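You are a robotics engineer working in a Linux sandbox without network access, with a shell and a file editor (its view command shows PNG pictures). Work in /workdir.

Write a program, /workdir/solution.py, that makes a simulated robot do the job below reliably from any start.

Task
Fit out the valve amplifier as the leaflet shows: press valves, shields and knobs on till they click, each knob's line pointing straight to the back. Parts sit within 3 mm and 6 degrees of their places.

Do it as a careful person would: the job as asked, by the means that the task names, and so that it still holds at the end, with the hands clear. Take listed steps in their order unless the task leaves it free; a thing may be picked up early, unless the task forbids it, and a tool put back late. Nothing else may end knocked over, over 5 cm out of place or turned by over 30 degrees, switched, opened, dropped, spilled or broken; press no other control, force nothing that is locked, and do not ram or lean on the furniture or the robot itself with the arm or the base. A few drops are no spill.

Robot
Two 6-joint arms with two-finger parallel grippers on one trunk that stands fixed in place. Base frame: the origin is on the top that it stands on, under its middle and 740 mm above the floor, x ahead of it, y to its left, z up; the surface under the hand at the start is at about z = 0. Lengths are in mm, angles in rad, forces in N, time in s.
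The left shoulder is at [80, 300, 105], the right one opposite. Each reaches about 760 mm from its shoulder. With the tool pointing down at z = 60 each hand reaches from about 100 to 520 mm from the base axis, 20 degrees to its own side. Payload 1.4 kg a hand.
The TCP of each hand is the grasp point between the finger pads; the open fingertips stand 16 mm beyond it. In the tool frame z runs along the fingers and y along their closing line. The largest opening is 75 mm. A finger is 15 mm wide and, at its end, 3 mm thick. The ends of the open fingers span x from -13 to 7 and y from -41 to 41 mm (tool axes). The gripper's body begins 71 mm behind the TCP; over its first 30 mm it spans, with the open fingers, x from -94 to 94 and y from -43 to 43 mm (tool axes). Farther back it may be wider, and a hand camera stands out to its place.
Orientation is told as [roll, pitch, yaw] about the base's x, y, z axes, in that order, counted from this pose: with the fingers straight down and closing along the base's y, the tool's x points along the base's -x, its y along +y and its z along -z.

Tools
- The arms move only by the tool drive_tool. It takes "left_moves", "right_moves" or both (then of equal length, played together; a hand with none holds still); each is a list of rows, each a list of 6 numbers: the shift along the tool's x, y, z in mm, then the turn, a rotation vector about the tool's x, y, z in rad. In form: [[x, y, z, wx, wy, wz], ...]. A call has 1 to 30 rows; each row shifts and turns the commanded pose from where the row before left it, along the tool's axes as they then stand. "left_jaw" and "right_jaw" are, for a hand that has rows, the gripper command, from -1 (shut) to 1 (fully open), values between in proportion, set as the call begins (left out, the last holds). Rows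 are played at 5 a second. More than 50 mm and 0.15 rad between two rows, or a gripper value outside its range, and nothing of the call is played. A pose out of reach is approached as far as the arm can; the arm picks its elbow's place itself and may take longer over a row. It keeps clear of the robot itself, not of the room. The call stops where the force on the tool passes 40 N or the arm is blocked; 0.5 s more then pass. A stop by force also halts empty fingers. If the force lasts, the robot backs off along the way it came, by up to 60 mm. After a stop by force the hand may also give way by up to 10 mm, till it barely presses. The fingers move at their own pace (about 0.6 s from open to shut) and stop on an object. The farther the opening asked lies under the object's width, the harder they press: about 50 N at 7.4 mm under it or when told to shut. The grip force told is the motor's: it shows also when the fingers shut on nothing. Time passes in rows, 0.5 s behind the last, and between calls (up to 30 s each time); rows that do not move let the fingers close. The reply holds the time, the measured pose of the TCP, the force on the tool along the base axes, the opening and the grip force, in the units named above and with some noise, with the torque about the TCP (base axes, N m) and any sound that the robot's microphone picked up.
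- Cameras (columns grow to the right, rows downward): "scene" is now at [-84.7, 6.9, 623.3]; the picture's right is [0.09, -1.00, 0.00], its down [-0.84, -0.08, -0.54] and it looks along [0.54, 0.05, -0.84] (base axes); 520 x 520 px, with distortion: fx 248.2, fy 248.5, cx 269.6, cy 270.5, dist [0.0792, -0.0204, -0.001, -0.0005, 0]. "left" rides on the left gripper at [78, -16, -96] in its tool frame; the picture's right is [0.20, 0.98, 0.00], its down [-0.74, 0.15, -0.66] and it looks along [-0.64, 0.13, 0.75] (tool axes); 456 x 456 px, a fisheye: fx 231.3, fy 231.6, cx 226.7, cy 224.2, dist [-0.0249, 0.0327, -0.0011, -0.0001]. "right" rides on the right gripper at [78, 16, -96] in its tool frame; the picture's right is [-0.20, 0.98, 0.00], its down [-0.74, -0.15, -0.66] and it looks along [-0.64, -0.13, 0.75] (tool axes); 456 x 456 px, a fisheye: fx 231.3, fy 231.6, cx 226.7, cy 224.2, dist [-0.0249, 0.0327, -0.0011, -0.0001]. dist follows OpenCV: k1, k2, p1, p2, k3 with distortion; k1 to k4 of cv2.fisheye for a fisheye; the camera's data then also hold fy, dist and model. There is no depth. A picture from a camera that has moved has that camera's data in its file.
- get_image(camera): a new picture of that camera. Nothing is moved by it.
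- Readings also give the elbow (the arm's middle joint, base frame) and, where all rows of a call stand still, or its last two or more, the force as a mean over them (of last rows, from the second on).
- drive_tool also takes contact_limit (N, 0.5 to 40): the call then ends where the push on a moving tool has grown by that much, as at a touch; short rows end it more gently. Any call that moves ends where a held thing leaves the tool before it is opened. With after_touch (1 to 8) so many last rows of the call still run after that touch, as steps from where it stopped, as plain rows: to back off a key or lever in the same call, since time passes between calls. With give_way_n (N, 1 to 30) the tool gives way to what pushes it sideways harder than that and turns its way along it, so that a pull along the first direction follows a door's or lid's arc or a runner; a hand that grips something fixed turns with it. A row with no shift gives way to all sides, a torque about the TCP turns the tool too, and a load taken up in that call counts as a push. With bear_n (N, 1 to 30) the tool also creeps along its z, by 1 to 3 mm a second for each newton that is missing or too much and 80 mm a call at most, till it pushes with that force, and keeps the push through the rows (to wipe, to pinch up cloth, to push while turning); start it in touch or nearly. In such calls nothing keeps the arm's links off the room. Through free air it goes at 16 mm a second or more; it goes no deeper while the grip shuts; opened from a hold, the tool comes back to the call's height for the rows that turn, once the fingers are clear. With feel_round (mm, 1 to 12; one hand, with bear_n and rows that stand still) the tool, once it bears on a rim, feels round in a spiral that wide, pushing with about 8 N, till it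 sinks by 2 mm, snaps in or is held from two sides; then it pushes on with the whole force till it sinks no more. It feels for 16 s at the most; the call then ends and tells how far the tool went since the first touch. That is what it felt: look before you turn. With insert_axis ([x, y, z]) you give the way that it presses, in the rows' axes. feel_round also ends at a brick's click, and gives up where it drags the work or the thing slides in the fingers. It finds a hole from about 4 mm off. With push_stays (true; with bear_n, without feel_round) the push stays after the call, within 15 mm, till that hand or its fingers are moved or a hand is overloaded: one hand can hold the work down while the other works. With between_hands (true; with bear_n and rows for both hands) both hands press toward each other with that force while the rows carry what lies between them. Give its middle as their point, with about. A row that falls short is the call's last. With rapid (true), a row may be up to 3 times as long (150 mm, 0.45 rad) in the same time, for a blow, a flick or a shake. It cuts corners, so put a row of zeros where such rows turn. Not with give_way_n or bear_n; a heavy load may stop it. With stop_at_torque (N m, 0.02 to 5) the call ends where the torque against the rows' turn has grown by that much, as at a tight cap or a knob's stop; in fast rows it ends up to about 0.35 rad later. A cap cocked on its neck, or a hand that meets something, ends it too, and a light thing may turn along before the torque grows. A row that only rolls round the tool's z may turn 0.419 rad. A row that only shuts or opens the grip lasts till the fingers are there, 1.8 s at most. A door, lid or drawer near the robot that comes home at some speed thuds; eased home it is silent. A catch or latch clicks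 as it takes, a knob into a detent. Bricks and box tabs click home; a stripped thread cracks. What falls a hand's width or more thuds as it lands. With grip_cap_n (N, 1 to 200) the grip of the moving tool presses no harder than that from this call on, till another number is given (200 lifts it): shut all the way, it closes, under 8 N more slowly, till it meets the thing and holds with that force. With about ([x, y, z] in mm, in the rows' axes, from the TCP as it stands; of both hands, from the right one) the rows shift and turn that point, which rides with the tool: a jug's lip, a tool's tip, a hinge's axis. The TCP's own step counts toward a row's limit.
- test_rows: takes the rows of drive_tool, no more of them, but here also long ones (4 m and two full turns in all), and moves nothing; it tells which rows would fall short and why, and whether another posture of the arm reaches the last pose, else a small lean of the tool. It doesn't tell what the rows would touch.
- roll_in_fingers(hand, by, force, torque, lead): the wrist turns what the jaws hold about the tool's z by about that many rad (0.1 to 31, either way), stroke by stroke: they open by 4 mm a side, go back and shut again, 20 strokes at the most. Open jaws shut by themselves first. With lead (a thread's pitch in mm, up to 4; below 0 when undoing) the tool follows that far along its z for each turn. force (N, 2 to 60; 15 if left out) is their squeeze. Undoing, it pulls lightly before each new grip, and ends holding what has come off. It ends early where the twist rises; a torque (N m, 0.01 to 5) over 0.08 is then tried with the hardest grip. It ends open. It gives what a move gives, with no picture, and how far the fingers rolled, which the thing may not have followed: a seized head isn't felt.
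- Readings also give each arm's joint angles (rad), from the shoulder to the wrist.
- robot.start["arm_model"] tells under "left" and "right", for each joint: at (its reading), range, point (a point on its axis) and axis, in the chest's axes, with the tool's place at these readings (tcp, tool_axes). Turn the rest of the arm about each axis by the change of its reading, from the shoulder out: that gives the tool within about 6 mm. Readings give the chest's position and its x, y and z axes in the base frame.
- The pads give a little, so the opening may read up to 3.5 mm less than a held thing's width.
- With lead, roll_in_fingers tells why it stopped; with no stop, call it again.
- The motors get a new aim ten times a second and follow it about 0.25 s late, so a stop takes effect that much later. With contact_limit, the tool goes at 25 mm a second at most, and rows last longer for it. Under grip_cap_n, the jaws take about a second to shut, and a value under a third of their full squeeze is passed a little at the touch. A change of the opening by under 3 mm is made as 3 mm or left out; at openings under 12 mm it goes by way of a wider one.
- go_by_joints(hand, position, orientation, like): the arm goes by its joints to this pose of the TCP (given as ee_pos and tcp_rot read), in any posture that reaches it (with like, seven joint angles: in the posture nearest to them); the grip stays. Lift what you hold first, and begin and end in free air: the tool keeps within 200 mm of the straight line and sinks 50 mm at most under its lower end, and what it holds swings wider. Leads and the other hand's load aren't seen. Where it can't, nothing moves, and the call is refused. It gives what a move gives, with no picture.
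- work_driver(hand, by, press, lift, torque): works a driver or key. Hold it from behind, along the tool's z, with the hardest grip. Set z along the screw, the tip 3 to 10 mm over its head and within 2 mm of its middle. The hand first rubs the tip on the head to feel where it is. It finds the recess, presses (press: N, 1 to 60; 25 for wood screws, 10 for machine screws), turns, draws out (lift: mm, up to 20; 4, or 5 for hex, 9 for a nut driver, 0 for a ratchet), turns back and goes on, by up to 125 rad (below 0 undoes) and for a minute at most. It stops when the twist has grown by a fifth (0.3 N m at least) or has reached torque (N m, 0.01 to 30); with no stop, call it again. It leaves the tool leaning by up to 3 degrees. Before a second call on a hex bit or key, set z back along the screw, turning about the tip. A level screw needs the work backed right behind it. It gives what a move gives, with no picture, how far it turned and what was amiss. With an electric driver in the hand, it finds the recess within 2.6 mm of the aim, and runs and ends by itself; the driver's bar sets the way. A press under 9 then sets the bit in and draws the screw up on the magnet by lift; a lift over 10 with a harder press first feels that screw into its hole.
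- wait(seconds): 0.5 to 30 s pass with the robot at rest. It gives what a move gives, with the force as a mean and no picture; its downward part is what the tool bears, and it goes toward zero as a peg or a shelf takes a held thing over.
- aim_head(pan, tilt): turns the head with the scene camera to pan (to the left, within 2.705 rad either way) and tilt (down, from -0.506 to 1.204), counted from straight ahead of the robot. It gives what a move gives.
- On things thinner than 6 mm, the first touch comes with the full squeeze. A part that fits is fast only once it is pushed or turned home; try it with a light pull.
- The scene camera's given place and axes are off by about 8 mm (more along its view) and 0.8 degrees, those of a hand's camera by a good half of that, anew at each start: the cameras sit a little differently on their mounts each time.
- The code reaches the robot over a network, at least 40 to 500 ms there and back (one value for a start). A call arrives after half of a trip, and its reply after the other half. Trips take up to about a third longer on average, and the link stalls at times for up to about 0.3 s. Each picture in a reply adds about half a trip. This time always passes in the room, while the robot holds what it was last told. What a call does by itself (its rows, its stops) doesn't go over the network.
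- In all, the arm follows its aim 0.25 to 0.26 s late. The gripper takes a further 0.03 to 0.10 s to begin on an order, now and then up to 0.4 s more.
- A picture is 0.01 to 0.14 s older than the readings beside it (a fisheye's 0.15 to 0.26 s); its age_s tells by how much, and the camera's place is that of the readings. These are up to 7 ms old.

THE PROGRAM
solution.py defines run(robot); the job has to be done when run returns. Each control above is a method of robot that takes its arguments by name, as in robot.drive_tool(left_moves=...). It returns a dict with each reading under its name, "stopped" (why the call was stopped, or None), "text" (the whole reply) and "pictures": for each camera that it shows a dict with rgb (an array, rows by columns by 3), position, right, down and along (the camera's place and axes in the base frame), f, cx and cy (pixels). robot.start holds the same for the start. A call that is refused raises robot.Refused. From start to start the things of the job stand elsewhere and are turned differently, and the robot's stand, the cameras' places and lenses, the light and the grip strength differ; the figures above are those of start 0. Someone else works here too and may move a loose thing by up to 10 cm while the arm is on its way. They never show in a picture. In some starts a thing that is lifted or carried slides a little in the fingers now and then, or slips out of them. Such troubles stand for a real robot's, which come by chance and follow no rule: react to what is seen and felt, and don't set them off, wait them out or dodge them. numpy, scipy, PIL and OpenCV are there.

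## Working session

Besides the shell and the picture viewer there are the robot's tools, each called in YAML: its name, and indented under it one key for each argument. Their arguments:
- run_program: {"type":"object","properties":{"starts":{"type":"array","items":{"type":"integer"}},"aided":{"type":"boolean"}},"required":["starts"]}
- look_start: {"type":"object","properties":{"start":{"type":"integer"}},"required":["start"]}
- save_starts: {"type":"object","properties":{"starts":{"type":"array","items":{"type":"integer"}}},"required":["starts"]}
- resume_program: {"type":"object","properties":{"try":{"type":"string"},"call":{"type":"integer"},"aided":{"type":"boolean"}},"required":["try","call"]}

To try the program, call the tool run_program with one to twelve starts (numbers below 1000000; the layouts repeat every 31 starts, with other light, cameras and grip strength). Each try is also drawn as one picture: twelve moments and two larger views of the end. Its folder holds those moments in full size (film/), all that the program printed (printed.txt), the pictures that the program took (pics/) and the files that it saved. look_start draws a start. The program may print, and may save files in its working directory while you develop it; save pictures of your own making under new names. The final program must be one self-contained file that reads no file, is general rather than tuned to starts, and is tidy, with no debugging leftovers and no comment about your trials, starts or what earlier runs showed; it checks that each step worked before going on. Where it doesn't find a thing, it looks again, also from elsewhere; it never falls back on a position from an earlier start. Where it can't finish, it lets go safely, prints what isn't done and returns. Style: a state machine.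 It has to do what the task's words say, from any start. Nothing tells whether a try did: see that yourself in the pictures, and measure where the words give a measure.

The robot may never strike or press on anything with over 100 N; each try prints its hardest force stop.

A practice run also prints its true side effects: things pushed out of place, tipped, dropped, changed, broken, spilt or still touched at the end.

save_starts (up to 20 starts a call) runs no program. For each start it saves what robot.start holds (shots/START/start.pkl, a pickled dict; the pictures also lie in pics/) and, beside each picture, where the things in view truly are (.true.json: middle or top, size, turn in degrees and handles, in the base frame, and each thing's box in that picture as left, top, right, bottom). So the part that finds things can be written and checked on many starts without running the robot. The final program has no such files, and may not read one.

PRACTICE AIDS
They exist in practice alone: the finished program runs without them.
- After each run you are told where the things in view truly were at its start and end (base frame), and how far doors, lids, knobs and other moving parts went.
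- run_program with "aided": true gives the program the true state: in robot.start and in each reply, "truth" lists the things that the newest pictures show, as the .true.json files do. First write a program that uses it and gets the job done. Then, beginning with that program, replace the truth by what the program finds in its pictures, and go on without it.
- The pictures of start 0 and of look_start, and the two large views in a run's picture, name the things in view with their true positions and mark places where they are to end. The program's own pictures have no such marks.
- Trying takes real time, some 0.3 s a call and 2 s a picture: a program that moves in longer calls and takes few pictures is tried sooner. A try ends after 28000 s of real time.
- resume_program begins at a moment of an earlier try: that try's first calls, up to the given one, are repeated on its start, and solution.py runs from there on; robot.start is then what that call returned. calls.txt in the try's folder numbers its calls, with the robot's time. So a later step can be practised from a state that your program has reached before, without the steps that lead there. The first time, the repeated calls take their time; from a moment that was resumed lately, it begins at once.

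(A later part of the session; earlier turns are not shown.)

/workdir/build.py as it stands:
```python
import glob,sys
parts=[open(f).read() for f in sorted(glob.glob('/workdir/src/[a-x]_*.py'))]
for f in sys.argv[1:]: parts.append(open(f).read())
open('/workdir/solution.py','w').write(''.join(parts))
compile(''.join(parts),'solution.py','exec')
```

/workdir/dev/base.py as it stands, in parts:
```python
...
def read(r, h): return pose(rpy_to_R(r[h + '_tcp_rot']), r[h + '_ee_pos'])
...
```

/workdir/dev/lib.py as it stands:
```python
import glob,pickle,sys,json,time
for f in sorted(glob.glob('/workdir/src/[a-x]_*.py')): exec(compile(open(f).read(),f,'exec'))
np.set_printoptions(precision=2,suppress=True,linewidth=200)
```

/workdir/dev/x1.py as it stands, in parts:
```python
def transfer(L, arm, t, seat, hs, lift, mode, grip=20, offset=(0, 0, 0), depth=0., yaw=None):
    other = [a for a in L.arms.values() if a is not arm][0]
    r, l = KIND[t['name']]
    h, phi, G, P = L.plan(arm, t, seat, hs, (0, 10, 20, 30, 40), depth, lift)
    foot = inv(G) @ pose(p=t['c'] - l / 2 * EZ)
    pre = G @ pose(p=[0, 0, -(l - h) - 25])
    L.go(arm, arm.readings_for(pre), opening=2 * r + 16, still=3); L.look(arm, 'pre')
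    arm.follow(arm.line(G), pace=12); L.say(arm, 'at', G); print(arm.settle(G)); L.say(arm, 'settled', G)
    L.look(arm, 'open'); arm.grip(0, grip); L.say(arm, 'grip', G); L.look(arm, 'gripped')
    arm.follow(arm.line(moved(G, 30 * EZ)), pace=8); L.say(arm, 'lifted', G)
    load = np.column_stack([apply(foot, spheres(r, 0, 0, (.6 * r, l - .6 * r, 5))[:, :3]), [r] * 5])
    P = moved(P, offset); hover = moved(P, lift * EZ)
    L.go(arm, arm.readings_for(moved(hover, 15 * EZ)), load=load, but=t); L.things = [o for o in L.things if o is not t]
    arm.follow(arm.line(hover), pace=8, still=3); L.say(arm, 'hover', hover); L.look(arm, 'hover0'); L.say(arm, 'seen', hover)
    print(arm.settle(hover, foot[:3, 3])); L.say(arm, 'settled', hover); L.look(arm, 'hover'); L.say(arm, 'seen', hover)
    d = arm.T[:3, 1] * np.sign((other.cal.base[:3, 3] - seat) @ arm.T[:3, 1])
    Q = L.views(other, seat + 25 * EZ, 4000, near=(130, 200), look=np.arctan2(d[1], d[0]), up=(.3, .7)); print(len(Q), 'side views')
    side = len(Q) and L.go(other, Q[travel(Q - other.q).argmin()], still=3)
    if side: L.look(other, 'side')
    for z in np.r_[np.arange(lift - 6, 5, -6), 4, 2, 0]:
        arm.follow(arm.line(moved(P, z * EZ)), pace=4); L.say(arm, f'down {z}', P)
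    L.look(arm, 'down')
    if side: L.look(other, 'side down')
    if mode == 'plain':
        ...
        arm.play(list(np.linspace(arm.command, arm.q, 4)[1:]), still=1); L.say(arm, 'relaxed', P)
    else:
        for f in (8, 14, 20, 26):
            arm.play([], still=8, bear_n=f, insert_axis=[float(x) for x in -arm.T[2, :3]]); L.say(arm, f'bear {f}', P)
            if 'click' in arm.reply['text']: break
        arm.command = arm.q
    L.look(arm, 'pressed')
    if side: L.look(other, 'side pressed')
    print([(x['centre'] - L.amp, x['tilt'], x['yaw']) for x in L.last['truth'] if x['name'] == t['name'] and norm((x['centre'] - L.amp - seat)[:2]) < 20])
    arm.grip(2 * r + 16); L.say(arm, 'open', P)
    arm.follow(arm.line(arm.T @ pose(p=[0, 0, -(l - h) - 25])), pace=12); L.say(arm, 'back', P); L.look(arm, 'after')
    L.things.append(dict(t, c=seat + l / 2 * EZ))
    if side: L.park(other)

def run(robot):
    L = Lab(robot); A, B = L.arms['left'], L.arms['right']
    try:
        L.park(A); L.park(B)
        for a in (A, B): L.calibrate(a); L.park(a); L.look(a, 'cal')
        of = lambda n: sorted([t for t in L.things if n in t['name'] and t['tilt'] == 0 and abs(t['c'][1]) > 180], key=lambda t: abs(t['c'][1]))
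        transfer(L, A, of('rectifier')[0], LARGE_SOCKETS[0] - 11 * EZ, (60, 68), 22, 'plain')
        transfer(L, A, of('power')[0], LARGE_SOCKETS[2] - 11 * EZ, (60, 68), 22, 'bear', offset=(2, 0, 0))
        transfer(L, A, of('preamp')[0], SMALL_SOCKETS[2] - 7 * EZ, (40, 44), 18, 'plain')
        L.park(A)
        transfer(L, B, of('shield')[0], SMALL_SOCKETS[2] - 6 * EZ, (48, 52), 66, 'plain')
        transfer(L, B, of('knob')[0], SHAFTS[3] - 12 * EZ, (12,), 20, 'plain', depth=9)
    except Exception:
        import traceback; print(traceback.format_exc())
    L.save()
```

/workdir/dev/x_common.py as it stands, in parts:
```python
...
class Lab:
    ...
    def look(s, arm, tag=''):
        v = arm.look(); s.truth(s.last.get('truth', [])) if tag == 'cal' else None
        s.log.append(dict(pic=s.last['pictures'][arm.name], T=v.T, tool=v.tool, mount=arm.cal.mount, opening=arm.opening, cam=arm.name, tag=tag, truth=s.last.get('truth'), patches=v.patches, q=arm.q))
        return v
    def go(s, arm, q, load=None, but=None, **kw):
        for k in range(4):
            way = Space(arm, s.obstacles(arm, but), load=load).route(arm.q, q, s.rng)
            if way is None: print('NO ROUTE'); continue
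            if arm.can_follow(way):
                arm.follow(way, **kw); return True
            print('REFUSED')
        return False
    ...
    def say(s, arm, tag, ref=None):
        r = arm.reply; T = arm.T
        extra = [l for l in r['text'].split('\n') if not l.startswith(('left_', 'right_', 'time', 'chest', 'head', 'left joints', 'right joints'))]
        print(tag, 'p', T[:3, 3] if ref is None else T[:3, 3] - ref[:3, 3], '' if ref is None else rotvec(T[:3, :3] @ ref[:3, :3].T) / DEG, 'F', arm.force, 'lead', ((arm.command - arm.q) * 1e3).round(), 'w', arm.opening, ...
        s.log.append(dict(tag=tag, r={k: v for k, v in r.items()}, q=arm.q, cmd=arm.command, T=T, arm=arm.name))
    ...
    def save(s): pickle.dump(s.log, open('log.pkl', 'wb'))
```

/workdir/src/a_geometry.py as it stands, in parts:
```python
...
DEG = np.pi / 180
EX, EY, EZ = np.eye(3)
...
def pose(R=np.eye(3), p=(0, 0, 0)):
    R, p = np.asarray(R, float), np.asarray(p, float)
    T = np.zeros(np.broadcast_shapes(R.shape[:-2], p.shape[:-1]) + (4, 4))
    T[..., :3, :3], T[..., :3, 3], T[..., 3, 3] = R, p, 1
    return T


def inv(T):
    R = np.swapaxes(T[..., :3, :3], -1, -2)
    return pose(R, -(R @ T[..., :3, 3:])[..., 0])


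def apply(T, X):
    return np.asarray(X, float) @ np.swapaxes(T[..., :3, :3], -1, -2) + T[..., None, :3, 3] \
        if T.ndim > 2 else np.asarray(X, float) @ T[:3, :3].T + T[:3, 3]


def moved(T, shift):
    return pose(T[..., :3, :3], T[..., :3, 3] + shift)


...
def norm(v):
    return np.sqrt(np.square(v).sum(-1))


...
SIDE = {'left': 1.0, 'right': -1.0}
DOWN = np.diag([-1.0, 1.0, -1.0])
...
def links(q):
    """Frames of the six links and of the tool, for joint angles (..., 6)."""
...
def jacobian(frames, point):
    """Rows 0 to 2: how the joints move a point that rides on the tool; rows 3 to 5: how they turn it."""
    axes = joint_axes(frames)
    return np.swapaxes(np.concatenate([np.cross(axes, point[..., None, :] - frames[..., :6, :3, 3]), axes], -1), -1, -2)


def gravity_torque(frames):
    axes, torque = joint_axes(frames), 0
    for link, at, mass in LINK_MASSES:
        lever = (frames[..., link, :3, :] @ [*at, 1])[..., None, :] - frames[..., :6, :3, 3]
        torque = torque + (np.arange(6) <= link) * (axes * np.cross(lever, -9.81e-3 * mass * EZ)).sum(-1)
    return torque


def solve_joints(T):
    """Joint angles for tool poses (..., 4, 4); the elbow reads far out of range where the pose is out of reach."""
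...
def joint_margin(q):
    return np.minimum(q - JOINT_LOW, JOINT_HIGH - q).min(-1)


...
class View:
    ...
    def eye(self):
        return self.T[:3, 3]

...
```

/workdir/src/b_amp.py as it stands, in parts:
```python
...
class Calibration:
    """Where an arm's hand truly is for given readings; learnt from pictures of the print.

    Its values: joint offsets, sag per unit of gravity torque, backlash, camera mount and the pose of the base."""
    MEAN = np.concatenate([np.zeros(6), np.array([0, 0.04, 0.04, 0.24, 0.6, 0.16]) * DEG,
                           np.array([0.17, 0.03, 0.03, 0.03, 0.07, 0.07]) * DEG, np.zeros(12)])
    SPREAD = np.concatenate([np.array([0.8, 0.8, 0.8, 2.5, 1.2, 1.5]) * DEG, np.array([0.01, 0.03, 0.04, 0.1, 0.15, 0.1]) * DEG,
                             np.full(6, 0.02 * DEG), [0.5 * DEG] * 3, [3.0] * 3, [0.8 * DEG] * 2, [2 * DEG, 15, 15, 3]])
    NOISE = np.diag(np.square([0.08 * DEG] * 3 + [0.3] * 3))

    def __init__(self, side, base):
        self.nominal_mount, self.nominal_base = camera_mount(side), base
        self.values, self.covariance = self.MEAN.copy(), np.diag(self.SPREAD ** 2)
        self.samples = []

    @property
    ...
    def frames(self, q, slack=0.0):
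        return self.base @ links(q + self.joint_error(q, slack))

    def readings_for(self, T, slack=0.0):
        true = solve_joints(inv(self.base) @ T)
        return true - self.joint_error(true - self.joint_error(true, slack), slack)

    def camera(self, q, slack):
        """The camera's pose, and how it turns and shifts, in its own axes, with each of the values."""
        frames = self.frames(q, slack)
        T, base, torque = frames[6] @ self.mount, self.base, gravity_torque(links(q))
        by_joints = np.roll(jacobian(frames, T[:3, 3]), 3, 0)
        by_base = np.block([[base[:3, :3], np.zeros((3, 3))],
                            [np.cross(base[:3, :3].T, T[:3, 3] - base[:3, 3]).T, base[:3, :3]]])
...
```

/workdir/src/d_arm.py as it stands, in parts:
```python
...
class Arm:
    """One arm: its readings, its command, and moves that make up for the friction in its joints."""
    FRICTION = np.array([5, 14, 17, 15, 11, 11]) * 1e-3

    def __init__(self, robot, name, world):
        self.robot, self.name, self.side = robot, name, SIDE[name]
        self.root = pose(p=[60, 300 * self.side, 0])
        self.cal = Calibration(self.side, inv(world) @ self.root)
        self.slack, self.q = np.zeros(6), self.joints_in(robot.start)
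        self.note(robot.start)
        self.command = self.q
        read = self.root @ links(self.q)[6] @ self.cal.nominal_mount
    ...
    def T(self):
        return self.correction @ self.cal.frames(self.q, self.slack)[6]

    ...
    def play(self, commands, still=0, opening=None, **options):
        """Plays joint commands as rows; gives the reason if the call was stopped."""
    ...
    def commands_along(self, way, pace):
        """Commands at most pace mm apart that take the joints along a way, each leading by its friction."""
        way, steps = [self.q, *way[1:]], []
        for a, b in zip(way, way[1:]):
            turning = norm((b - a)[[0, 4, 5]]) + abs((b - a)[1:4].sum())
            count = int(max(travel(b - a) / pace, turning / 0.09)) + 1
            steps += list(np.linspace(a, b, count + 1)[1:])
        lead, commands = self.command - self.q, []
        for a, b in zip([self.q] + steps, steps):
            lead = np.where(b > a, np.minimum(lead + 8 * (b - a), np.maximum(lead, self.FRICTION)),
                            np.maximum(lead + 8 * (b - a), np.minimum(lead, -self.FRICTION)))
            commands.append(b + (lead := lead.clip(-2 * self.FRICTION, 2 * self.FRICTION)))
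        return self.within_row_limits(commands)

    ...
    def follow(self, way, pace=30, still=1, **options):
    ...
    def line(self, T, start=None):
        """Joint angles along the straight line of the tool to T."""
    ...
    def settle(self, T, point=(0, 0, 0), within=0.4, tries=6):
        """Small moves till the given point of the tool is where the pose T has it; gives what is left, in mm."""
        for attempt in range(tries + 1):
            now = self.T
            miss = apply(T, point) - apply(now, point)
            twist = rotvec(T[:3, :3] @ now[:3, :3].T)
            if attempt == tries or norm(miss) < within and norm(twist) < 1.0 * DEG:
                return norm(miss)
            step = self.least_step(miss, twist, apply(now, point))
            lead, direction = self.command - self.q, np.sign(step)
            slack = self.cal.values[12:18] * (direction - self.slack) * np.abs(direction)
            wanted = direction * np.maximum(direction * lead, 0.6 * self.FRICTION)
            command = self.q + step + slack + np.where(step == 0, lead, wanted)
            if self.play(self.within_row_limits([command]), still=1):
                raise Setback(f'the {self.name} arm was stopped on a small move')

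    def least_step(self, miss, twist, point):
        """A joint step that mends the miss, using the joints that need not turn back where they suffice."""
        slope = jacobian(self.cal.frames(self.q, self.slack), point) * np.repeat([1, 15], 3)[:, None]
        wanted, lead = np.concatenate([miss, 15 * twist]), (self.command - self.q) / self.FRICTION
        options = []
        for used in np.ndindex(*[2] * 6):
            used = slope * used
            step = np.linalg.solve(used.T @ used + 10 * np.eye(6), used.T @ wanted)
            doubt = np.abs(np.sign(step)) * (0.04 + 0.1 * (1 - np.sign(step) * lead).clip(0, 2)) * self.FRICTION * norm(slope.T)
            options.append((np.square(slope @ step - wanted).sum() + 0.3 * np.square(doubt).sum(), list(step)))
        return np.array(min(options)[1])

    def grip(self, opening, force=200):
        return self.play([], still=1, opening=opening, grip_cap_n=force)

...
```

```bash
cd /workdir && cut -c1-230 runs/009_start22/printed.txt | head -80
```

```text
315 views
cal 24 20.75; cal 23 8.63; cal 0 0.78; cal 0 0.47; cal 24 10.62; cal 22 0.59; cal 22 0.58; cal 24 1.45; cal 19 1.23; cal 21 0.74; cal 20 0.69; cal 26 0.83; 
off [ 0.41  0.84  0.93  3.03 -0.56  0.67] mount [0.04 0.23 0.33] [-0.19  2.13 -7.22] base [ 0.32 -1.7   2.56]
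236 views
cal 27 15.57; cal 21 4.88; cal 25 4.69; cal 21 1.22; cal 20 0.61; cal 21 0.77; cal 18 0.52; cal 20 2.0; cal 15 0.27; cal 21 1.11; cal 28 0.31; cal 21 0.63; 
off [ 0.36 -0.12 -0.33 -2.28  1.45  2.  ] mount [-0.34  0.16  0.47] [-0.13  0.11  6.14] base [-0.1  -0.3   2.27]
PLAN rectifier valve (np.float64(9.201793512021146), 60, 10)
at p [-1.39 -0.97  0.02] [-0.17  0.21 -0.16] F [ 0.3 -0.4  2.6] lead [ 11.  16.  15. -20. -10.  12.] w 54.1 0.1  []
0.6110259429785695
settled p [-0.56 -0.    0.25] [-0.1  -0.63 -0.19] F [4.4 0.9 1.4] lead [  8. -22.  16. -15.  -8.   7.] w 54.1 0.1  []
grip p [-0.59 -0.19  0.16] [-0.15 -0.64 -0.2 ] F [4.16 0.99 1.33] lead [  8. -22.  16. -15.  -7.   7.] w 35.4 16.4  []
lifted p [-0.92 -2.55 28.61] [ 0.32  0.38 -0.02] F [ 0.   0.2 -2.7] lead [  0. -18. -26.  17.   5.  -4.] w 35.4 16.1  []
hover p [ 0.73 -0.58 -1.69] [ 0.15 -0.01 -0.28] F [ 3.64 -2.21  1.97] lead [ -4. -19.  17. -12.  10.  10.] w 35.4 16.1  []
seen p [ 0.14  0.78 -1.76] [ 0.27 -0.02 -0.32] F [ 3.64 -2.21  1.97] lead [ -3. -16.  12. -10.   9.   9.] w 35.4 16.1  []
0.671799020730481
settled p [-0.96 -0.14  0.55] [ 0.14 -0.55  0.35] F [ 4.  -2.5  0.9] lead [ -2. -31.  12. -17.   7.  12.] w 35.1 16.7  []
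seen p [-1.47 -0.35  0.34] [ 0.09 -0.61  0.29] F [ 4.  -2.5  0.9] lead [ -2. -29.   7. -14.   7.  13.] w 35.1 16.7  []
2 side views
down 16 p [-0.22 -0.29 14.43] [-0.1   0.15 -0.01] F [-1.8 -0.9  2. ] lead [ 11.  14.  12. -10. -11.  13.] w 35.1 16.6  []
down 10 p [-0.33 -1.04 10.19] [ 0.06 -0.09  0.03] F [ 0.2 -0.5  2.1] lead [  4.  -1.  19. -15.  11.  -9.] w 35.1 16.7  []
down 4 p [ 0.46 -0.14  7.13] [-0.04 -0.21 -0.12] F [ 3.1 -3.   5.2] lead [  9. -14.  31. -25. -12.  11.] w 35.1 16.9  []
down 2 p [-0.35 -0.33  5.4 ] [-0.51 -0.41  0.19] F [ 2.5 -3.1  9.5] lead [  9.   7.  31. -25. -10.  -6.] w 35.4 16.5  []
down 0 p [-0.6  -1.41  3.16] [-0.2  -0.69 -0.51] F [0.2 0.3 7.7] lead [ -5.  25.  32. -24.  10.  11.] w 35.1 15.9  []
push 0 p [ 2.84 -0.28  2.74] [-0.17 -1.52 -0.19] F [ 1.85 -0.28  9.87] lead [ -4.  26.  34. -20.  -2.   7.] w 34.6 15.8  []
push 1 p [ 3.01 -0.38  2.34] [-0.17 -1.52 -0.19] F [ 1.09  0.02 10.65] lead [ -4.  26.  45. -30.  -2.   7.] w 34.3 16.0  []
push 2 p [ 5.09 -1.79  1.  ] [-0.68 -2.25 -0.29] F [ 2.26 -1.15 13.2 ] lead [ -4.  31.  45. -20.  -2.   5.] w 34.3 16.9  []
push 3 p [ 5.24 -1.74  0.56] [-0.73 -2.39 -0.28] F [ 1.95 -0.99 14.23] lead [ -4.  34.  52. -27.  -3.   5.] w 34.3 16.3  []
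push 4 p [ 5.6  -1.67 -0.08] [-0.94 -2.82 -0.33] F [ 1.63 -0.48 15.05] lead [ -4.  41.  53. -26.  -4.   4.] w 34.3 16.7  []
push 5 p [ 5.74 -1.62 -0.56] [-1.1  -3.09 -0.45] F [ 1.35 -0.23 16.03] lead [ -5.  45.  57. -30.  -3.   2.] w 34.3 16.2  []
push 6 p [ 6.09 -1.76 -1.11] [-1.36 -3.49 -0.49] F [ 0.7  -0.11 17.5 ] lead [ -3.  52.  58. -30.  -5.   1.] w 34.3 16.3  []
push 7 p [ 6.28 -1.75 -1.85] [-1.59 -3.87 -0.49] F [ 0.46  0.56 18.58] lead [ -3.  59.  59. -29.  -5.   0.] w 34.3 16.5  []
push 8 p [ 6.68 -1.94 -3.12] [-1.73 -4.08 -0.55] F [-0.39  0.75 18.82] lead [ -3.  61.  62. -31.  -5.  -1.] w 34.3 16.9  []
push 9 p [ 7.14 -2.12 -5.07] [-1.82 -4.24 -0.64] F [-0.01  0.39 18.99] lead [ -3.  62.  65. -32.  -4.  -3.] w 34.3 17.2  []
push 10 p [ 7.43 -2.27 -7.94] [-1.97 -4.45 -0.65] F [ 0.19  0.24 19.13] lead [ -2.  65.  62. -27.  -4.  -2.] w 34.3 17.1  []
push 11 p [  7.97  -2.53 -10.48] [-2.05 -4.59 -0.68] F [-0.16  0.35 19.12] lead [ -2.  64.  64. -25.  -3.  -4.] w 34.1 15.6  []
push 12 p [  7.7   -2.83 -11.05] [-2.25 -4.69 -0.75] F [-0.23  0.86 20.5 ] lead [ -1.  68.  70. -31.  -1.  -4.] w 33.8 16.3  []
push 13 p [  7.74  -2.99 -11.44] [-2.43 -4.94 -0.77] F [-0.7   0.5  22.23] lead [ -1.  73.  74. -35.  -1.  -3.] w 33.8 16.6  []
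relaxed p [ 8.21 -3.4  -8.61] [-2.64 -5.23 -0.84] F [-1.6  1.5  1.4] lead [-1.  3.  6. -4. -3. -1.] w 33.8 16.5  []
[(array([ 62.,  52., 103.]), 10, 172.0)]
open p [ 8.28 -4.22 -8.68] [-2.65 -5.27 -1.03] F [-0.92  1.17  0.53] lead [-2.  2. 10. -5. -2. -1.] w 53.8 0.1  []
back p [-0.89  7.16 40.75] [-2.55 -4.4  -1.07] F [-0.1 -1.2 -2.6] lead [  4. -25. -16.  10.  -4.   8.] w 53.8 0.1  []
PLAN power valve (np.float64(9.193217200532048), 68, 10)
at p [-0.69 -2.06 -1.27] [ 0.35  0.32 -0.02] F [0.1 1.6 3.1] lead [  1.   9.  16. -15.   7.  -1.] w 47.8 0.1  []
0.23872260980937735
settled p [-0.16  0.08  0.16] [ 0.27 -0.56  0.08] F [ 4.8 -1.6  2.4] lead [  7. -19.  14. -11.   6.  -9.] w 47.8 0.0  []
grip p [-1.35  0.26 -0.63] [ 0.23 -0.55  0.15] F [ 3.44 -0.75  1.01] lead [  5. -15.   9.  -8.   8.  -7.] w 27.6 17.0  []
lifted p [-1.72 -0.24 27.71] [-0.01  0.66  0.21] F [-3.4 -0.5 -3. ] lead [  9.  -1. -23.  15. -13.  18.] w 27.6 16.5  []
hover p [ 3.01  1.07 -8.89] [0.84 0.43 0.01] F [ 5.12 -6.42  3.01] lead [  6. -30.   6.  -5.  10.   8.] w 27.6 17.0  []
seen p [ 2.34  0.95 -9.32] [0.79 0.43 0.04] F [ 5.12 -6.42  3.01] lead [  7. -26.  -2.   0.   8.   9.] w 27.6 17.0  []
1.9764532567997235
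settled p [-1.01  0.47 -2.  ] [-0.27 -0.77  0.25] F [ 6.8 -6.1  3.6] lead [ -1. -30.   7.  -5.   7.  -5.] w 27.6 16.4  []
seen p [-2.21  1.38 -2.66] [-0.16 -0.72  0.16] F [ 6.8 -6.1  3.6] lead [ -0. -26.   0.  -2.   8.  -6.] w 27.6 16.4  []
1 side views
down 16 p [-0.27 -0.01 15.15] [-0.1   0.51 -0.04] F [-6.3  6.3 -4. ] lead [  8.  11. -16.  13.  -5.  11.] w 27.6 16.5  []
down 10 p [-2.45 -2.21  7.43] [ 0.52  0.38 -0.27] F [ 4.2 -3.6  3.6] lead [ -2. -26.  26. -23.  12.  -8.] w 27.6 17.2  []
down 4 p [-0.01  0.87  6.93] [-0.3   0.04  0.05] F [ 2.7 -4.8  6.4] lead [  8. -21.  30. -30.   3.  12.] w 27.6 17.0  []
down 2 p [-3.78 -2.03  2.85] [ 0.11  0.01 -0.4 ] F [ 4.  -2.8  9.3] lead [ -0.  15.  30. -34.  12.  -1.] w 27.6 17.2  []
down 0 p [-1.34  0.46  1.97] [-0.01  0.24 -0.09] F [ 0.6 -2.1  9. ] lead [  9.  17.  37. -40.   1.  12.] w 27.6 16.6  []
bear 8 p [-1.55 -0.28  3.46] [-0.29  0.16 -0.12] F [ 1.36 -2.77 10.31] lead [  9.  17.  35. -38.   1.  13.] w 27.6 17.1  []
bear 14 p [-0.75 -1.88  1.31] [-1.23 -0.45 -0.19] F [ 1.7  -3.1  13.53] lead [ 9. 34.  1. -0.  6. 11.] w 27.8 16.6  []
bear 20 p [ 0.16 -4.99 -1.97] [-3.33 -1.65 -0.28] F [ 0.35 -1.82 16.74] lead [ 10.  69. -67.  74.  14.  14.] w 27.8 16.9  []
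bear 26 p [ 0.39 -6.9  -8.8 ] [-4.73 -2.45 -0.39] F [-1.8  0.3 21. ] lead [  12.   95. -133.  143.   20.   15.] w 28.1 19.6  []
[(array([ 58., -61., 101.]), 9, -133.0)]
open p [-0.09 -7.39 -6.37] [-5.03 -2.49 -0.43] F [-0.31  0.17 -0.04] lead [0. 0. 0. 0. 0. 0.] w 47.8 0.1  ["left hand out of reach, approached as far as the arm can: row 1 (row 1: the arm can't take that pose from this posture; sh
back p [ -3.13  12.22 -32.85] [-4.66 -1.77 -0.62] F [-0.4 -0.5 -3. ] lead [ -11.   22. -336.  283.   -4.   -7.] w 47.8 0.1  []
PLAN small preamp valve (np.float64(6.950061636297285), 44, 40)
REFUSED
REFUSED
REFUSED
REFUSED
Traceback (most recent call last):
  File "solution.py", line 881, in run
    transfer(L, A, of('preamp')[0], SMALL_SOCKETS[2] - 7 * EZ, (40, 44), 18, 'plain')
    ~~~~~~~~^^^^^^^^^^^^^^^^^^^^^^^^^^^^^^^^^^^^^^^^^^^^^^^^^^^^^^^^^^^^^^^^^^^^^^^^^
  File "solution.py", line 838, in transfer
    arm.follow(arm.line(G), pace=12); L.say(arm, 'at', G); print(arm.settle(G)); L.say(arm, 'settled', G)
    ~~~~~~~~~~^^^^^^^^^^^^^^^^^^^^^^
  File "solution.py", line 700, in follow
    raise Setback(f'the {self.name} arm was stopped: {stopped}')
<run_path>.Setback: the left arm was stopped: stopped in row 23 (left hand): the force on the tool passed its limit at 40 N (the readings are from after the stop); the commanded pose is now the measured one
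```

```bash
cd /workdir && cat > dev/show.py <<'E'
import pickle,sys,numpy as np
from PIL import Image,ImageDraw
def show(items,out='/tmp/a.png',cols=3,scale=1.0,crop=None):
    ims=[]
    for lab,rgb in items:
        im=Image.fromarray(np.asarray(rgb).astype(np.uint8))
        if crop: im=im.crop(crop)
        im=im.resize((int(im.width*scale),int(im.height*scale)),Image.LANCZOS);ImageDraw.Draw(im).text((3,3),str(lab),fill=(255,255,0));ims.append(im)
    w=max(i.width for i in ims);h=max(i.height for i in ims);M=Image.new('RGB',(w*cols,h*((len(ims)+cols-1)//cols)))
    for i,im in enumerate(ims):M.paste(im,(i%cols*w,i//cols*h))
    M.save(out)
E
python3 - <<'E'
import sys;sys.path.insert(0,'dev')
from show import *
L=pickle.load(open('runs/009_start22/log.pkl','rb'))
P=[e for e in L if 'pic' in e and e['tag']!='cal']
print([e['tag'] for e in P])
show([(e['tag'],e['pic']['rgb']) for e in P if e['tag'] in('pre','gripped','hover','side','side down','side pressed')][:12],crop=(60,40,400,340),scale=1.4,cols=3)
E
```

```text
['pre', 'open', 'gripped', 'hover0', 'hover', 'side', 'down', 'side down', 'pressed', 'side pressed', 'after', 'pre', 'open', 'gripped', 'hover0', 'hover', 'side', 'down', 'side down', 'pressed', 'side pressed', 'after', 'pre']
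```

View /tmp/a.png

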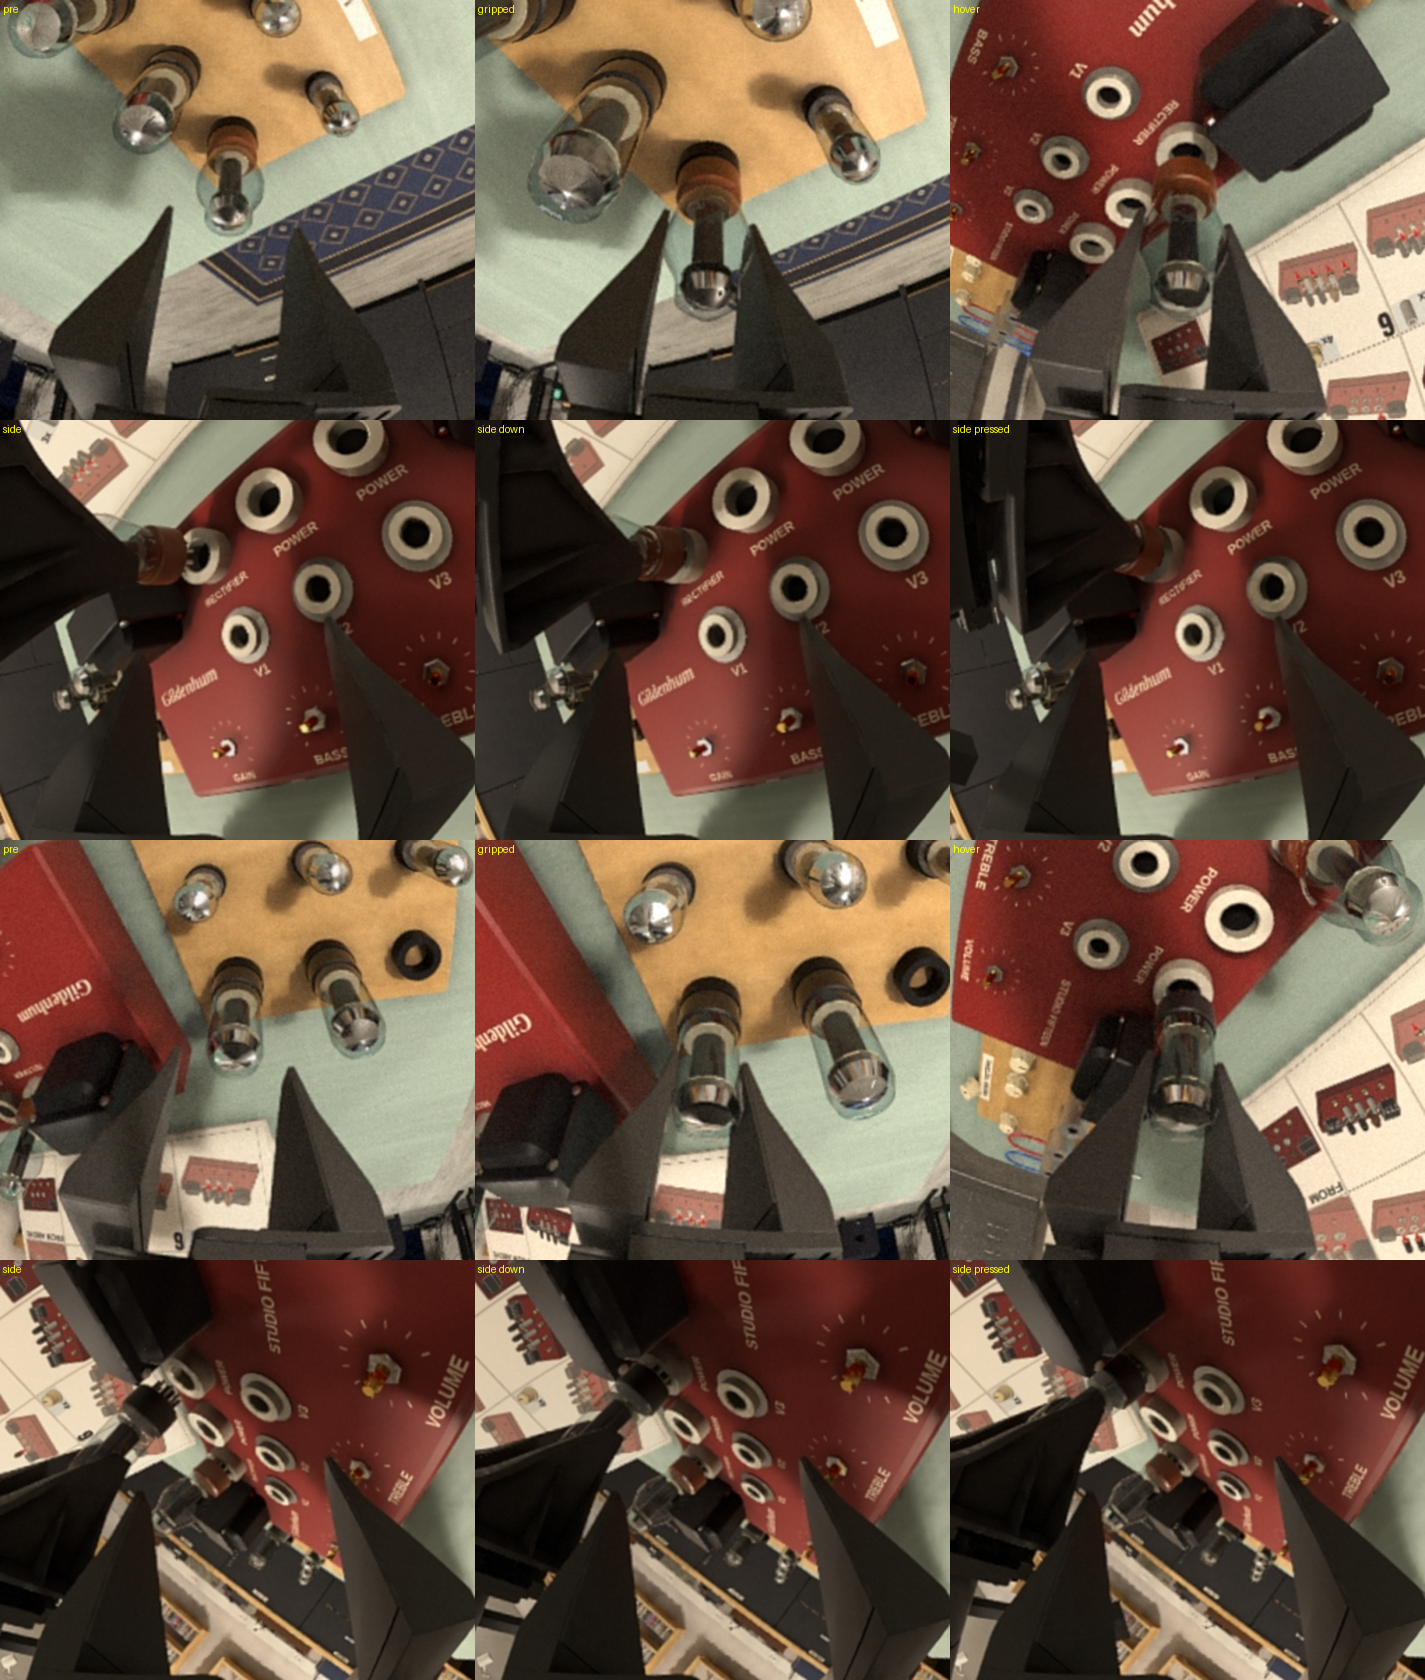

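```bash
cd /workdir && cat > dev/t_fric.py <<'E'
exec(open('/workdir/dev/lib.py').read())
def rq(r,h): return solve_joints(pose(Rotation.from_euler('xyz',r[h+'_tcp_rot']).as_matrix()@DOWN,np.array(r[h+'_ee_pos'])-[60,300*SIDE[h],0]))
for run in ('008_start3','008_start8','008_start15'):
    L=pickle.load(open(f'runs/{run}/log.pkl','rb'))
    for h,s in SIDE.items():
        A=[];b=[];prev=None
        for e in L:
            if 'q' in e and h in e['moved']:
                q=rq(e['r'],h);c=e['q'][h];c=np.array([-s*c[0],c[1],c[2]-np.pi/2,c[3],s*(c[4]-np.pi/2),-s*c[5]])
                if prev is not None and joint_margin(q)>0:
                    F=links(q);g=gravity_torque(F);d=np.sign(q-prev)*(abs(q-prev)>.06);J=jacobian(F,F[6,:3,3])
                    off=np.linalg.solve(J,np.kron(np.eye(2),F[6,:3,:3]))*[1e3,1e3,1e3,1,1,1]
                    M=np.hstack([np.diag(d),np.diag(d*abs(g))[:,1:5],np.diag(g)[:,1:5],off])
                    A+=list(M[d!=0]);b+=list(np.c_[(c-q)*1e3,np.arange(6)][d!=0])
                prev=q
        A=np.array(A);b=np.array(b)
        r=least_squares(lambda x:np.r_[A@x-b[:,0],.2*x],np.zeros(A.shape[1]),loss='soft_l1',f_scale=2);x=r.x;e=r.fun[:len(b)]
        print(run,h,'f0',x[:6].round(),'f1',x[6:10].round(1),'g',x[10:14].round(1),'off',x[14:].round(1),'res',np.array([1.48*np.median(abs(e[b[:,1]==i])) for i in range(6)]).round(1))
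L=pickle.load(open('runs/009_start22/log.pkl','rb'))
for e in L:
    if 'r' in e and e['tag'].startswith(('push','relax')):
        q=e['q'];F=links(q);J=jacobian(F,F[6,:3,3]);J[:3]/=1e3;r=e['r']
        print(e['tag'],((e['cmd']-q)*1e3).round(),-J.T@np.r_[r['left_mean force'],r['left_torque']],-J[:3].T@r['left_mean force'],r['left_torque'])
E
python3 dev/t_fric.py
```

```text
008_start3 left f0 [ 7.  2. 32. 15. 11. 13.] f1 [ 2.6 -2.4  2.8  1.7] g [-0.8 -0.4  4.2 -7.4] off [ 0.   0.5  0.4 -1.2  0.9  0.5] res [3.5 5.  5.8 4.2 2.6 4.1]
008_start3 right f0 [ 5.  4. -3.  8.  9. 10.] f1 [ 1.9  3.2 11.1 11.1] g [-0.6 -0.  -3.3 -9.7] off [-0.2 -0.2 -0.1 -0.4  0.8 -4.4] res [4.8 3.  5.9 4.8 3.2 3.9]
008_start8 left f0 [ 8.  4. -5. 12.  9. 11.] f1 [ 1.7  3.7  4.2 15.2] g [-0.1 -0.8 -0.7 -6.1] off [ 0.8 -0.3 -0.3 -0.8  0.8 -0.9] res [3.1 4.  4.3 4.4 2.5 2.7]
008_start8 right f0 [ 4.  3. -1. 15.  8. 12.] f1 [ 2.3  3.6  2.9 13.9] g [  0.4  -1.3  -3.2 -10.2] off [ 0.6 -0.6 -1.  -0.6 -0.4 -0.8] res [4.1 5.7 6.1 4.2 2.6 3.3]
008_start15 left f0 [ 6.  9. -3. 10.  9. 12.] f1 [ 1.2  3.8  7.4 16.1] g [-0.3  0.  -2.4 -4.8] off [-0.   0.2 -0.1 -1.6  0.6 -1.2] res [4.  3.2 5.1 4.6 2.6 4.6]
008_start15 right f0 [  4.   9. -10.  12.   8.  10.] f1 [ 1.2  5.1  7.1 14.3] g [-0.2 -0.5  1.2 -6.6] off [ 0.1  0.5  0.3 -1.3 -0.2  1.9] res [3.5 6.5 6.3 5.1 2.2 3.4]
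push 0 [ -4.  26.  34. -20.  -2.   7.] [-0.31  3.05  2.97  0.48 -0.13 -0.04] [-0.3   3.18  3.1   0.62 -0.2  -0.08] [0.02, 0.15, 0.01]
push 1 [ -4.  26.  45. -30.  -2.   7.] [-0.23  3.33  3.    0.31 -0.12 -0.04] [-0.23  3.45  3.12  0.44 -0.17 -0.06] [0.04, 0.13, 0.0]
push 2 [ -4.  31.  45. -20.  -2.   5.] [-0.13  4.11  4.1   0.77 -0.06 -0.06] [-0.14  4.29  4.27  0.95 -0.14 -0.09] [0.04, 0.19, -0.01]
push 3 [ -4.  34.  52. -27.  -3.   5.] [-0.1   4.47  4.32  0.73 -0.09 -0.08] [-0.12  4.64  4.49  0.9  -0.14 -0.08] [0.07, 0.16, -0.02]
push 4 [ -4.  41.  53. -26.  -4.   4.] [-0.15  4.71  4.4   0.6  -0.15 -0.11] [-0.2   4.92  4.61  0.81 -0.18 -0.08] [0.11, 0.18, -0.05]
push 5 [ -5.  45.  57. -30.  -3.   2.] [-0.17  5.07  4.64  0.59 -0.14 -0.1 ] [-0.21  5.25  4.82  0.77 -0.19 -0.08] [0.07, 0.17, -0.04]
push 6 [ -3.  52.  58. -30.  -5.   1.] [-0.07  5.6   4.97  0.55 -0.13 -0.09] [-0.11  5.75  5.12  0.71 -0.16 -0.07] [0.08, 0.13, -0.04]
push 7 [ -3.  59.  59. -29.  -5.   0.] [-0.15  5.94  5.14  0.45 -0.15 -0.14] [-0.25  6.12  5.32  0.63 -0.23 -0.08] [0.06, 0.18, -0.1]
push 8 [ -3.  61.  62. -31.  -5.  -1.] [-0.05  6.06  5.06  0.32 -0.13 -0.11] [-0.13  6.22  5.21  0.47 -0.18 -0.05] [0.07, 0.14, -0.08]
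push 9 [ -3.  62.  65. -32.  -4.  -3.] [-0.02  6.08  5.21  0.42 -0.05 -0.1 ] [-0.11  6.28  5.4   0.62 -0.17 -0.06] [0.04, 0.21, -0.09]
push 10 [ -2.  65.  62. -27.  -4.  -2.] [-0.08  6.14  5.34  0.52 -0.12 -0.07] [-0.11  6.33  5.52  0.7  -0.17 -0.07] [0.08, 0.17, -0.03]
push 11 [ -2.  64.  64. -25.  -3.  -4.] [-0.07  6.12  5.23  0.41 -0.12 -0.03] [-0.07  6.34  5.44  0.63 -0.14 -0.06] [0.11, 0.19, 0.0]
push 12 [ -1.  68.  70. -31.  -1.  -4.] [-0.12  6.52  5.49  0.33 -0.11 -0.1 ] [-0.2   6.8   5.77  0.61 -0.21 -0.07] [0.11, 0.27, -0.08]
push 13 [ -1.  73.  74. -35.  -1.  -3.] [ 0.08  7.02  5.91  0.32 -0.04 -0.08] [ 0.    7.37  6.26  0.67 -0.12 -0.05] [0.17, 0.31, -0.08]Traceback (most recent call last):
  File "/workdir/dev/t_fric.py", line 23, in <module>
    print(e['tag'],((e['cmd']-q)*1e3).round(),-J.T@np.r_[r['left_mean force'],r['left_torque']],-J[:3].T@r['left_mean force'],r['left_torque'])
                                                         ~^^^^^^^^^^^^^^^^^^^
KeyError: 'left_mean force'
```

```bash
cd /workdir && python3 - <<'E'
s=open('src/d_arm.py').read()
s=s.replace('''    FRICTION = np.array([5, 14, 17, 15, 11, 11]) * 1e-3
''','''    STIFFNESS = np.array([80, 80, 80, 10, 10, 10.0])
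''')
s=s.replace('''    def readings_for(self, T, slack=0.0):
        return self.cal.readings_for(inv(self.correction) @ T, slack)
''','''    def readings_for(self, T, slack=0.0):
        return self.cal.readings_for(inv(self.correction) @ T, slack)

    @staticmethod
    def friction(q):
        """How far each joint stays behind its command when it moves up, and when it moves down."""
        torque = gravity_torque(links(q))
        width = [6, 5, 1, 12, 9, 11.5] + np.abs(torque) * [0, 1.8, 3.1, 6, 12, 0]
        return 1e-3 * (np.array([width, -width]) - torque * [0, 0.3, 0.5, 1, 7, 0])
''')
s=s.replace('''            lead = np.where(b > a, np.minimum(lead + 8 * (b - a), np.maximum(lead, self.FRICTION)),
                            np.maximum(lead + 8 * (b - a), np.minimum(lead, -self.FRICTION)))
            commands.append(b + (lead := lead.clip(-2 * self.FRICTION, 2 * self.FRICTION)))
''','''            lead = lead + (np.where(b > a, *self.friction(b)) - lead) * np.minimum(np.abs(b - a) / 0.003, 1) ** 2
            commands.append(b + lead)
''')
s=s.replace('''            wanted = direction * np.maximum(direction * lead, 0.6 * self.FRICTION)
''','''            wanted = direction * np.maximum(direction * lead, 0.75 * direction * np.where(step > 0, *self.friction(self.q)))
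''')
s=s.replace('''        wanted, lead = np.concatenate([miss, 15 * twist]), (self.command - self.q) / self.FRICTION
''','''        friction = self.friction(self.q)[0]
        wanted, lead = np.concatenate([miss, 15 * twist]), (self.command - self.q) / friction
''').replace("* self.FRICTION * norm(slope.T)","* friction * norm(slope.T)")
s=s.replace('''    def grip(self''','''    def push_offset(self, point, force):
        """The lead of the joints that makes a point of the tool push with a force."""
        return force @ jacobian(self.cal.frames(self.q), apply(self.T, point))[:3] / 1000 / self.STIFFNESS

    def grip(self''')
open('src/d_arm.py','w').write(s)
s=open('src/b_amp.py').read()
s=s.replace("[0.5 * DEG] * 3, [3.0] * 3,","[0.5 * DEG] * 3, [4.0] * 3,").replace("[2 * DEG, 15, 15, 3]","[3 * DEG, 15, 15, 3]")
open('src/b_amp.py','w').write(s)
s=open('dev/x1.py').read()
a=s.index("    d = arm.T[:3, 1]");b=s.index("    print([(x['centre']")
s=s[:a]+'''    side = False
    arm.follow(arm.line(moved(P, 5 * EZ)), pace=4); L.say(arm, f'down', P)
    L.look(arm, 'down'); trim = np.zeros(6)
    for f in (5, 8, 12, 16, 20, 24, 28, 32, 35):
        target = arm.readings_for(moved(P, (arm.T[2, 3] - P[2, 3]) * EZ), arm.slack)
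        trim += 0.7 * (target - arm.q)
        st = arm.play(list(np.linspace(arm.command, target + trim + arm.push_offset(foot[:3, 3], -f * EZ), 3)[1:]), still=2); L.say(arm, f'push {f}', P)
        if st or 'click' in arm.reply['text']: break
    L.look(arm, 'pushing')
    print([(x['centre'] - L.amp, x['tilt'], x['yaw']) for x in L.last['truth'] if x['name'] == t['name'] and norm((x['centre'] - L.amp - seat)[:2]) < 20])
    arm.play(list(np.linspace(arm.command, arm.q, 5)[1:]), still=1); L.say(arm, 'relaxed', P)
    L.look(arm, 'pressed')
'''+s[b:]
s=s.replace("grip=20","grip=35").replace("'bear', offset=(2, 0, 0))","'bear', grip=200, offset=(2, 0, 0))").replace("L.go(arm, arm.readings_for(pre), opening=2 * r + 16, still=3)","assert L.go(arm, arm.readings_for(pre), opening=2 * r + 16, still=3)")
open('dev/x1.py','w').write(s)
E
python3 build.py dev/x_common.py dev/x1.py
```

```text
(no output)
```

run_program:
  starts: [22]
  aided: true

```text
start 22: the program ran to its end; ended at 514 s after 302 calls; force stops 2, the hardest at 44 N; side effects: none; picture: runs/010_start22/film.png
truly, at the start (base frame, mm): small preamp valve middle [261.0, 403.0, 39.0], turned -93.0 degrees; small preamp valve middle [258.0, 341.0, 39.0], turned -93.0 degrees; small preamp valve middle [255.0, 279.0, 39.0], turned -93.0 degrees; valve shield middle [327.0, -183.0, 40.0], turned -90.0 degrees; valve shield middle [327.0, -245.0, 40.0], turned -90.0 degrees; valve shield middle [327.0, -307.0, 40.0], turned -90.0 degrees; power valve middle [328.0, 338.0, 53.0], turned -93.0 degrees; power valve middle [325.0, 276.0, 53.0], turned -93.0 degrees; rectifier valve middle [331.0, 400.0, 55.0], turned -93.0 degrees; control knob middle [255.0, -176.0, 18.0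], turned -90.0 degrees; control knob middle [255.0, -222.0, 18.0], turned -90.0 degrees; control knob middle [195.0, -273.0, 14.0], turned -31.0 degrees; control knob middle [255.0, -314.0, 18.0], turned -90.0 degrees; red patch plug middle [444.0, -365.0, 7.0], turned -90.0 degrees; valve board middle [286.0, 340.0, 11.0], turned -93.0 degrees; red patch plug middle [444.0, -405.0, 7.0], turned -90.0 degrees
truly, at the end (base frame, mm): small preamp valve middle [261.0, 403.0, 39.0], turned -93.0 degrees; small preamp valve middle [258.0, 341.0, 39.0], turned -93.0 degrees; small preamp valve middle [285.0, -5.0, 84.0], turned -151.0 degrees; valve shield middle [285.0, -5.0, 87.0], turned -95.0 degrees; valve shield middle [327.0, -245.0, 40.0], turned -90.0 degrees; valve shield middle [327.0, -307.0, 40.0], turned -90.0 degrees; power valve middle [328.0, 338.0, 53.0], turned -93.0 degrees; power valve middle [287.0, -42.0, 69.0], turned -30.0 degrees; rectifier valve middle [341.0, 105.0, 100.0], turned 168.0 degrees; control knob middle [215.0, -71.0, 66.0], turned -35.0 degrees; control knob middle [255.0, -222.0, 18.0], turned -90.0 degrees; control knob middle [195.0, -273.0, 14.0], turned -30.0 degrees; control knob middle [255.0, -314.0, 18.0], turned -90.0 degrees; valve amplifier chassis middle [285.0, 50.0, 56.0], turned -90.0 degrees; valve board middle [286.0, 340.0, 11.0], turned -93.0 degrees; knob board middle [285.0, -245.0, 5.0], turned -90.0 degrees
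3 -0.58  0.02] [ 0.47 -0.42 -0.45] F [2.5 2.9 2.1] lead [ -5. -34.  13. -22.   9. -15.] w 20.3 30.8  ['stops so far: 2, the hardest at 44 N']
seen p [-0.03 -0.78 -0.32] [ 0.51 -0.49 -0.53] F [2.5 2.9 2.1] lead [ -5. -32.  10. -18.   9. -16.] w 20.3 30.8  ['stops so far: 2, the hardest at 44 N']
down p [-2.63 -2.91 11.26] [-0.55  0.43  0.04] F [ 2.5  2.6 12.1] lead [ -2.  23.  29. -47.   9. -12.] w 20.3 30.5  ['stops so far: 2, the hardest at 44 N']
push 5 p [-1.93 -3.07 11.84] [-0.52  0.27 -0.04] F [-1.98 -3.49  6.74] lead [  1.  26.   0. -31.  -5.   1.] w 20.3 30.4  ['stops so far: 2, the hardest at 44 N']
push 8 p [-1.7  -2.69 11.97] [-0.66  0.41  0.02] F [-2.6  -4.27  9.3 ] lead [  1.  34.  10. -55.  -8.  -2.] w 20.3 30.7  ['stops so far: 2, the hardest at 44 N']
push 12 p [-1.73 -2.67 11.63] [-0.82  0.53  0.02] F [-2.56 -4.14 13.05] lead [  1.  44.  21. -82. -12.  -0.] w 20.3 30.7  ['stops so far: 2, the hardest at 44 N']
push 16 p [-1.64 -2.84 11.24] [-0.81  0.46  0.02] F [-0.67 -2.67 16.73] lead [   3.   57.   31. -109.  -16.    0.] w 20.0 30.6  ['stops so far: 2, the hardest at 44 N']
push 20 p [-1.88 -2.72  9.07] [-1.14  0.7   0.01] F [-0.52 -1.18 20.33] lead [  -0.   61.   43. -137.  -19.    0.] w 20.0 30.6  ['stops so far: 2, the hardest at 44 N']
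push 24 p [-1.92 -2.74  8.37] [-1.03  0.58  0.03] F [ 0.68 -0.23 26.53] lead [   1.   74.   60. -176.  -23.    3.] w 20.0 30.5  ['stops so far: 2, the hardest at 44 N']
push 28 p [-2.97 -3.91  6.44] [-1.28  0.88  0.05] F [ 0.35 -0.83 29.29] lead [   1.   81.   69. -206.  -27.   -0.] w 20.0 30.7  ['stops so far: 2, the hardest at 44 N']
push 32 p [-2.98 -4.13  4.1 ] [-1.21  0.78  0.04] F [-1.2  -1.82 32.22] lead [   0.   92.   77. -242.  -32.    1.] w 20.0 30.1  ['stops so far: 2, the hardest at 44 N']
push 35 p [-3.01 -4.11  3.79] [-0.86  0.53  0.03] F [-0.18 -1.21 38.13] lead [   0.  108.   85. -269.  -35.    2.] w 20.0 30.1  ['stops so far: 2, the hardest at 44 N']
[(array([ -63., -109.,   79.]), 6, -59.0)]
relaxed p [-3.7  -3.43  9.59] [0.06 0.22 0.06] F [-0.1 -0.6  5.6] lead [ 0. 17.  3. -3. -4.  3.] w 20.0 30.0  ['stops so far: 2, the hardest at 44 N']
[(array([ -63., -109.,   79.]), 6, -59.0)]
open p [-3.24 -4.25  5.81] [-0.6   0.59  0.01] F [ 0.16 -0.1   3.12] lead [ 2.  6.  0. -5. -4.  4.] w 43.2 0.1  ['stops so far: 2, the hardest at 44 N']
back p [-4.12 -5.75 33.82] [-1.39  1.19 -0.01] F [-1.6 -2.8 -1.9] lead [ -0. -24. -24.   8.  -4.   2.] w 43.2 0.0  ['stops so far: 2, the hardest at 44 N']
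```

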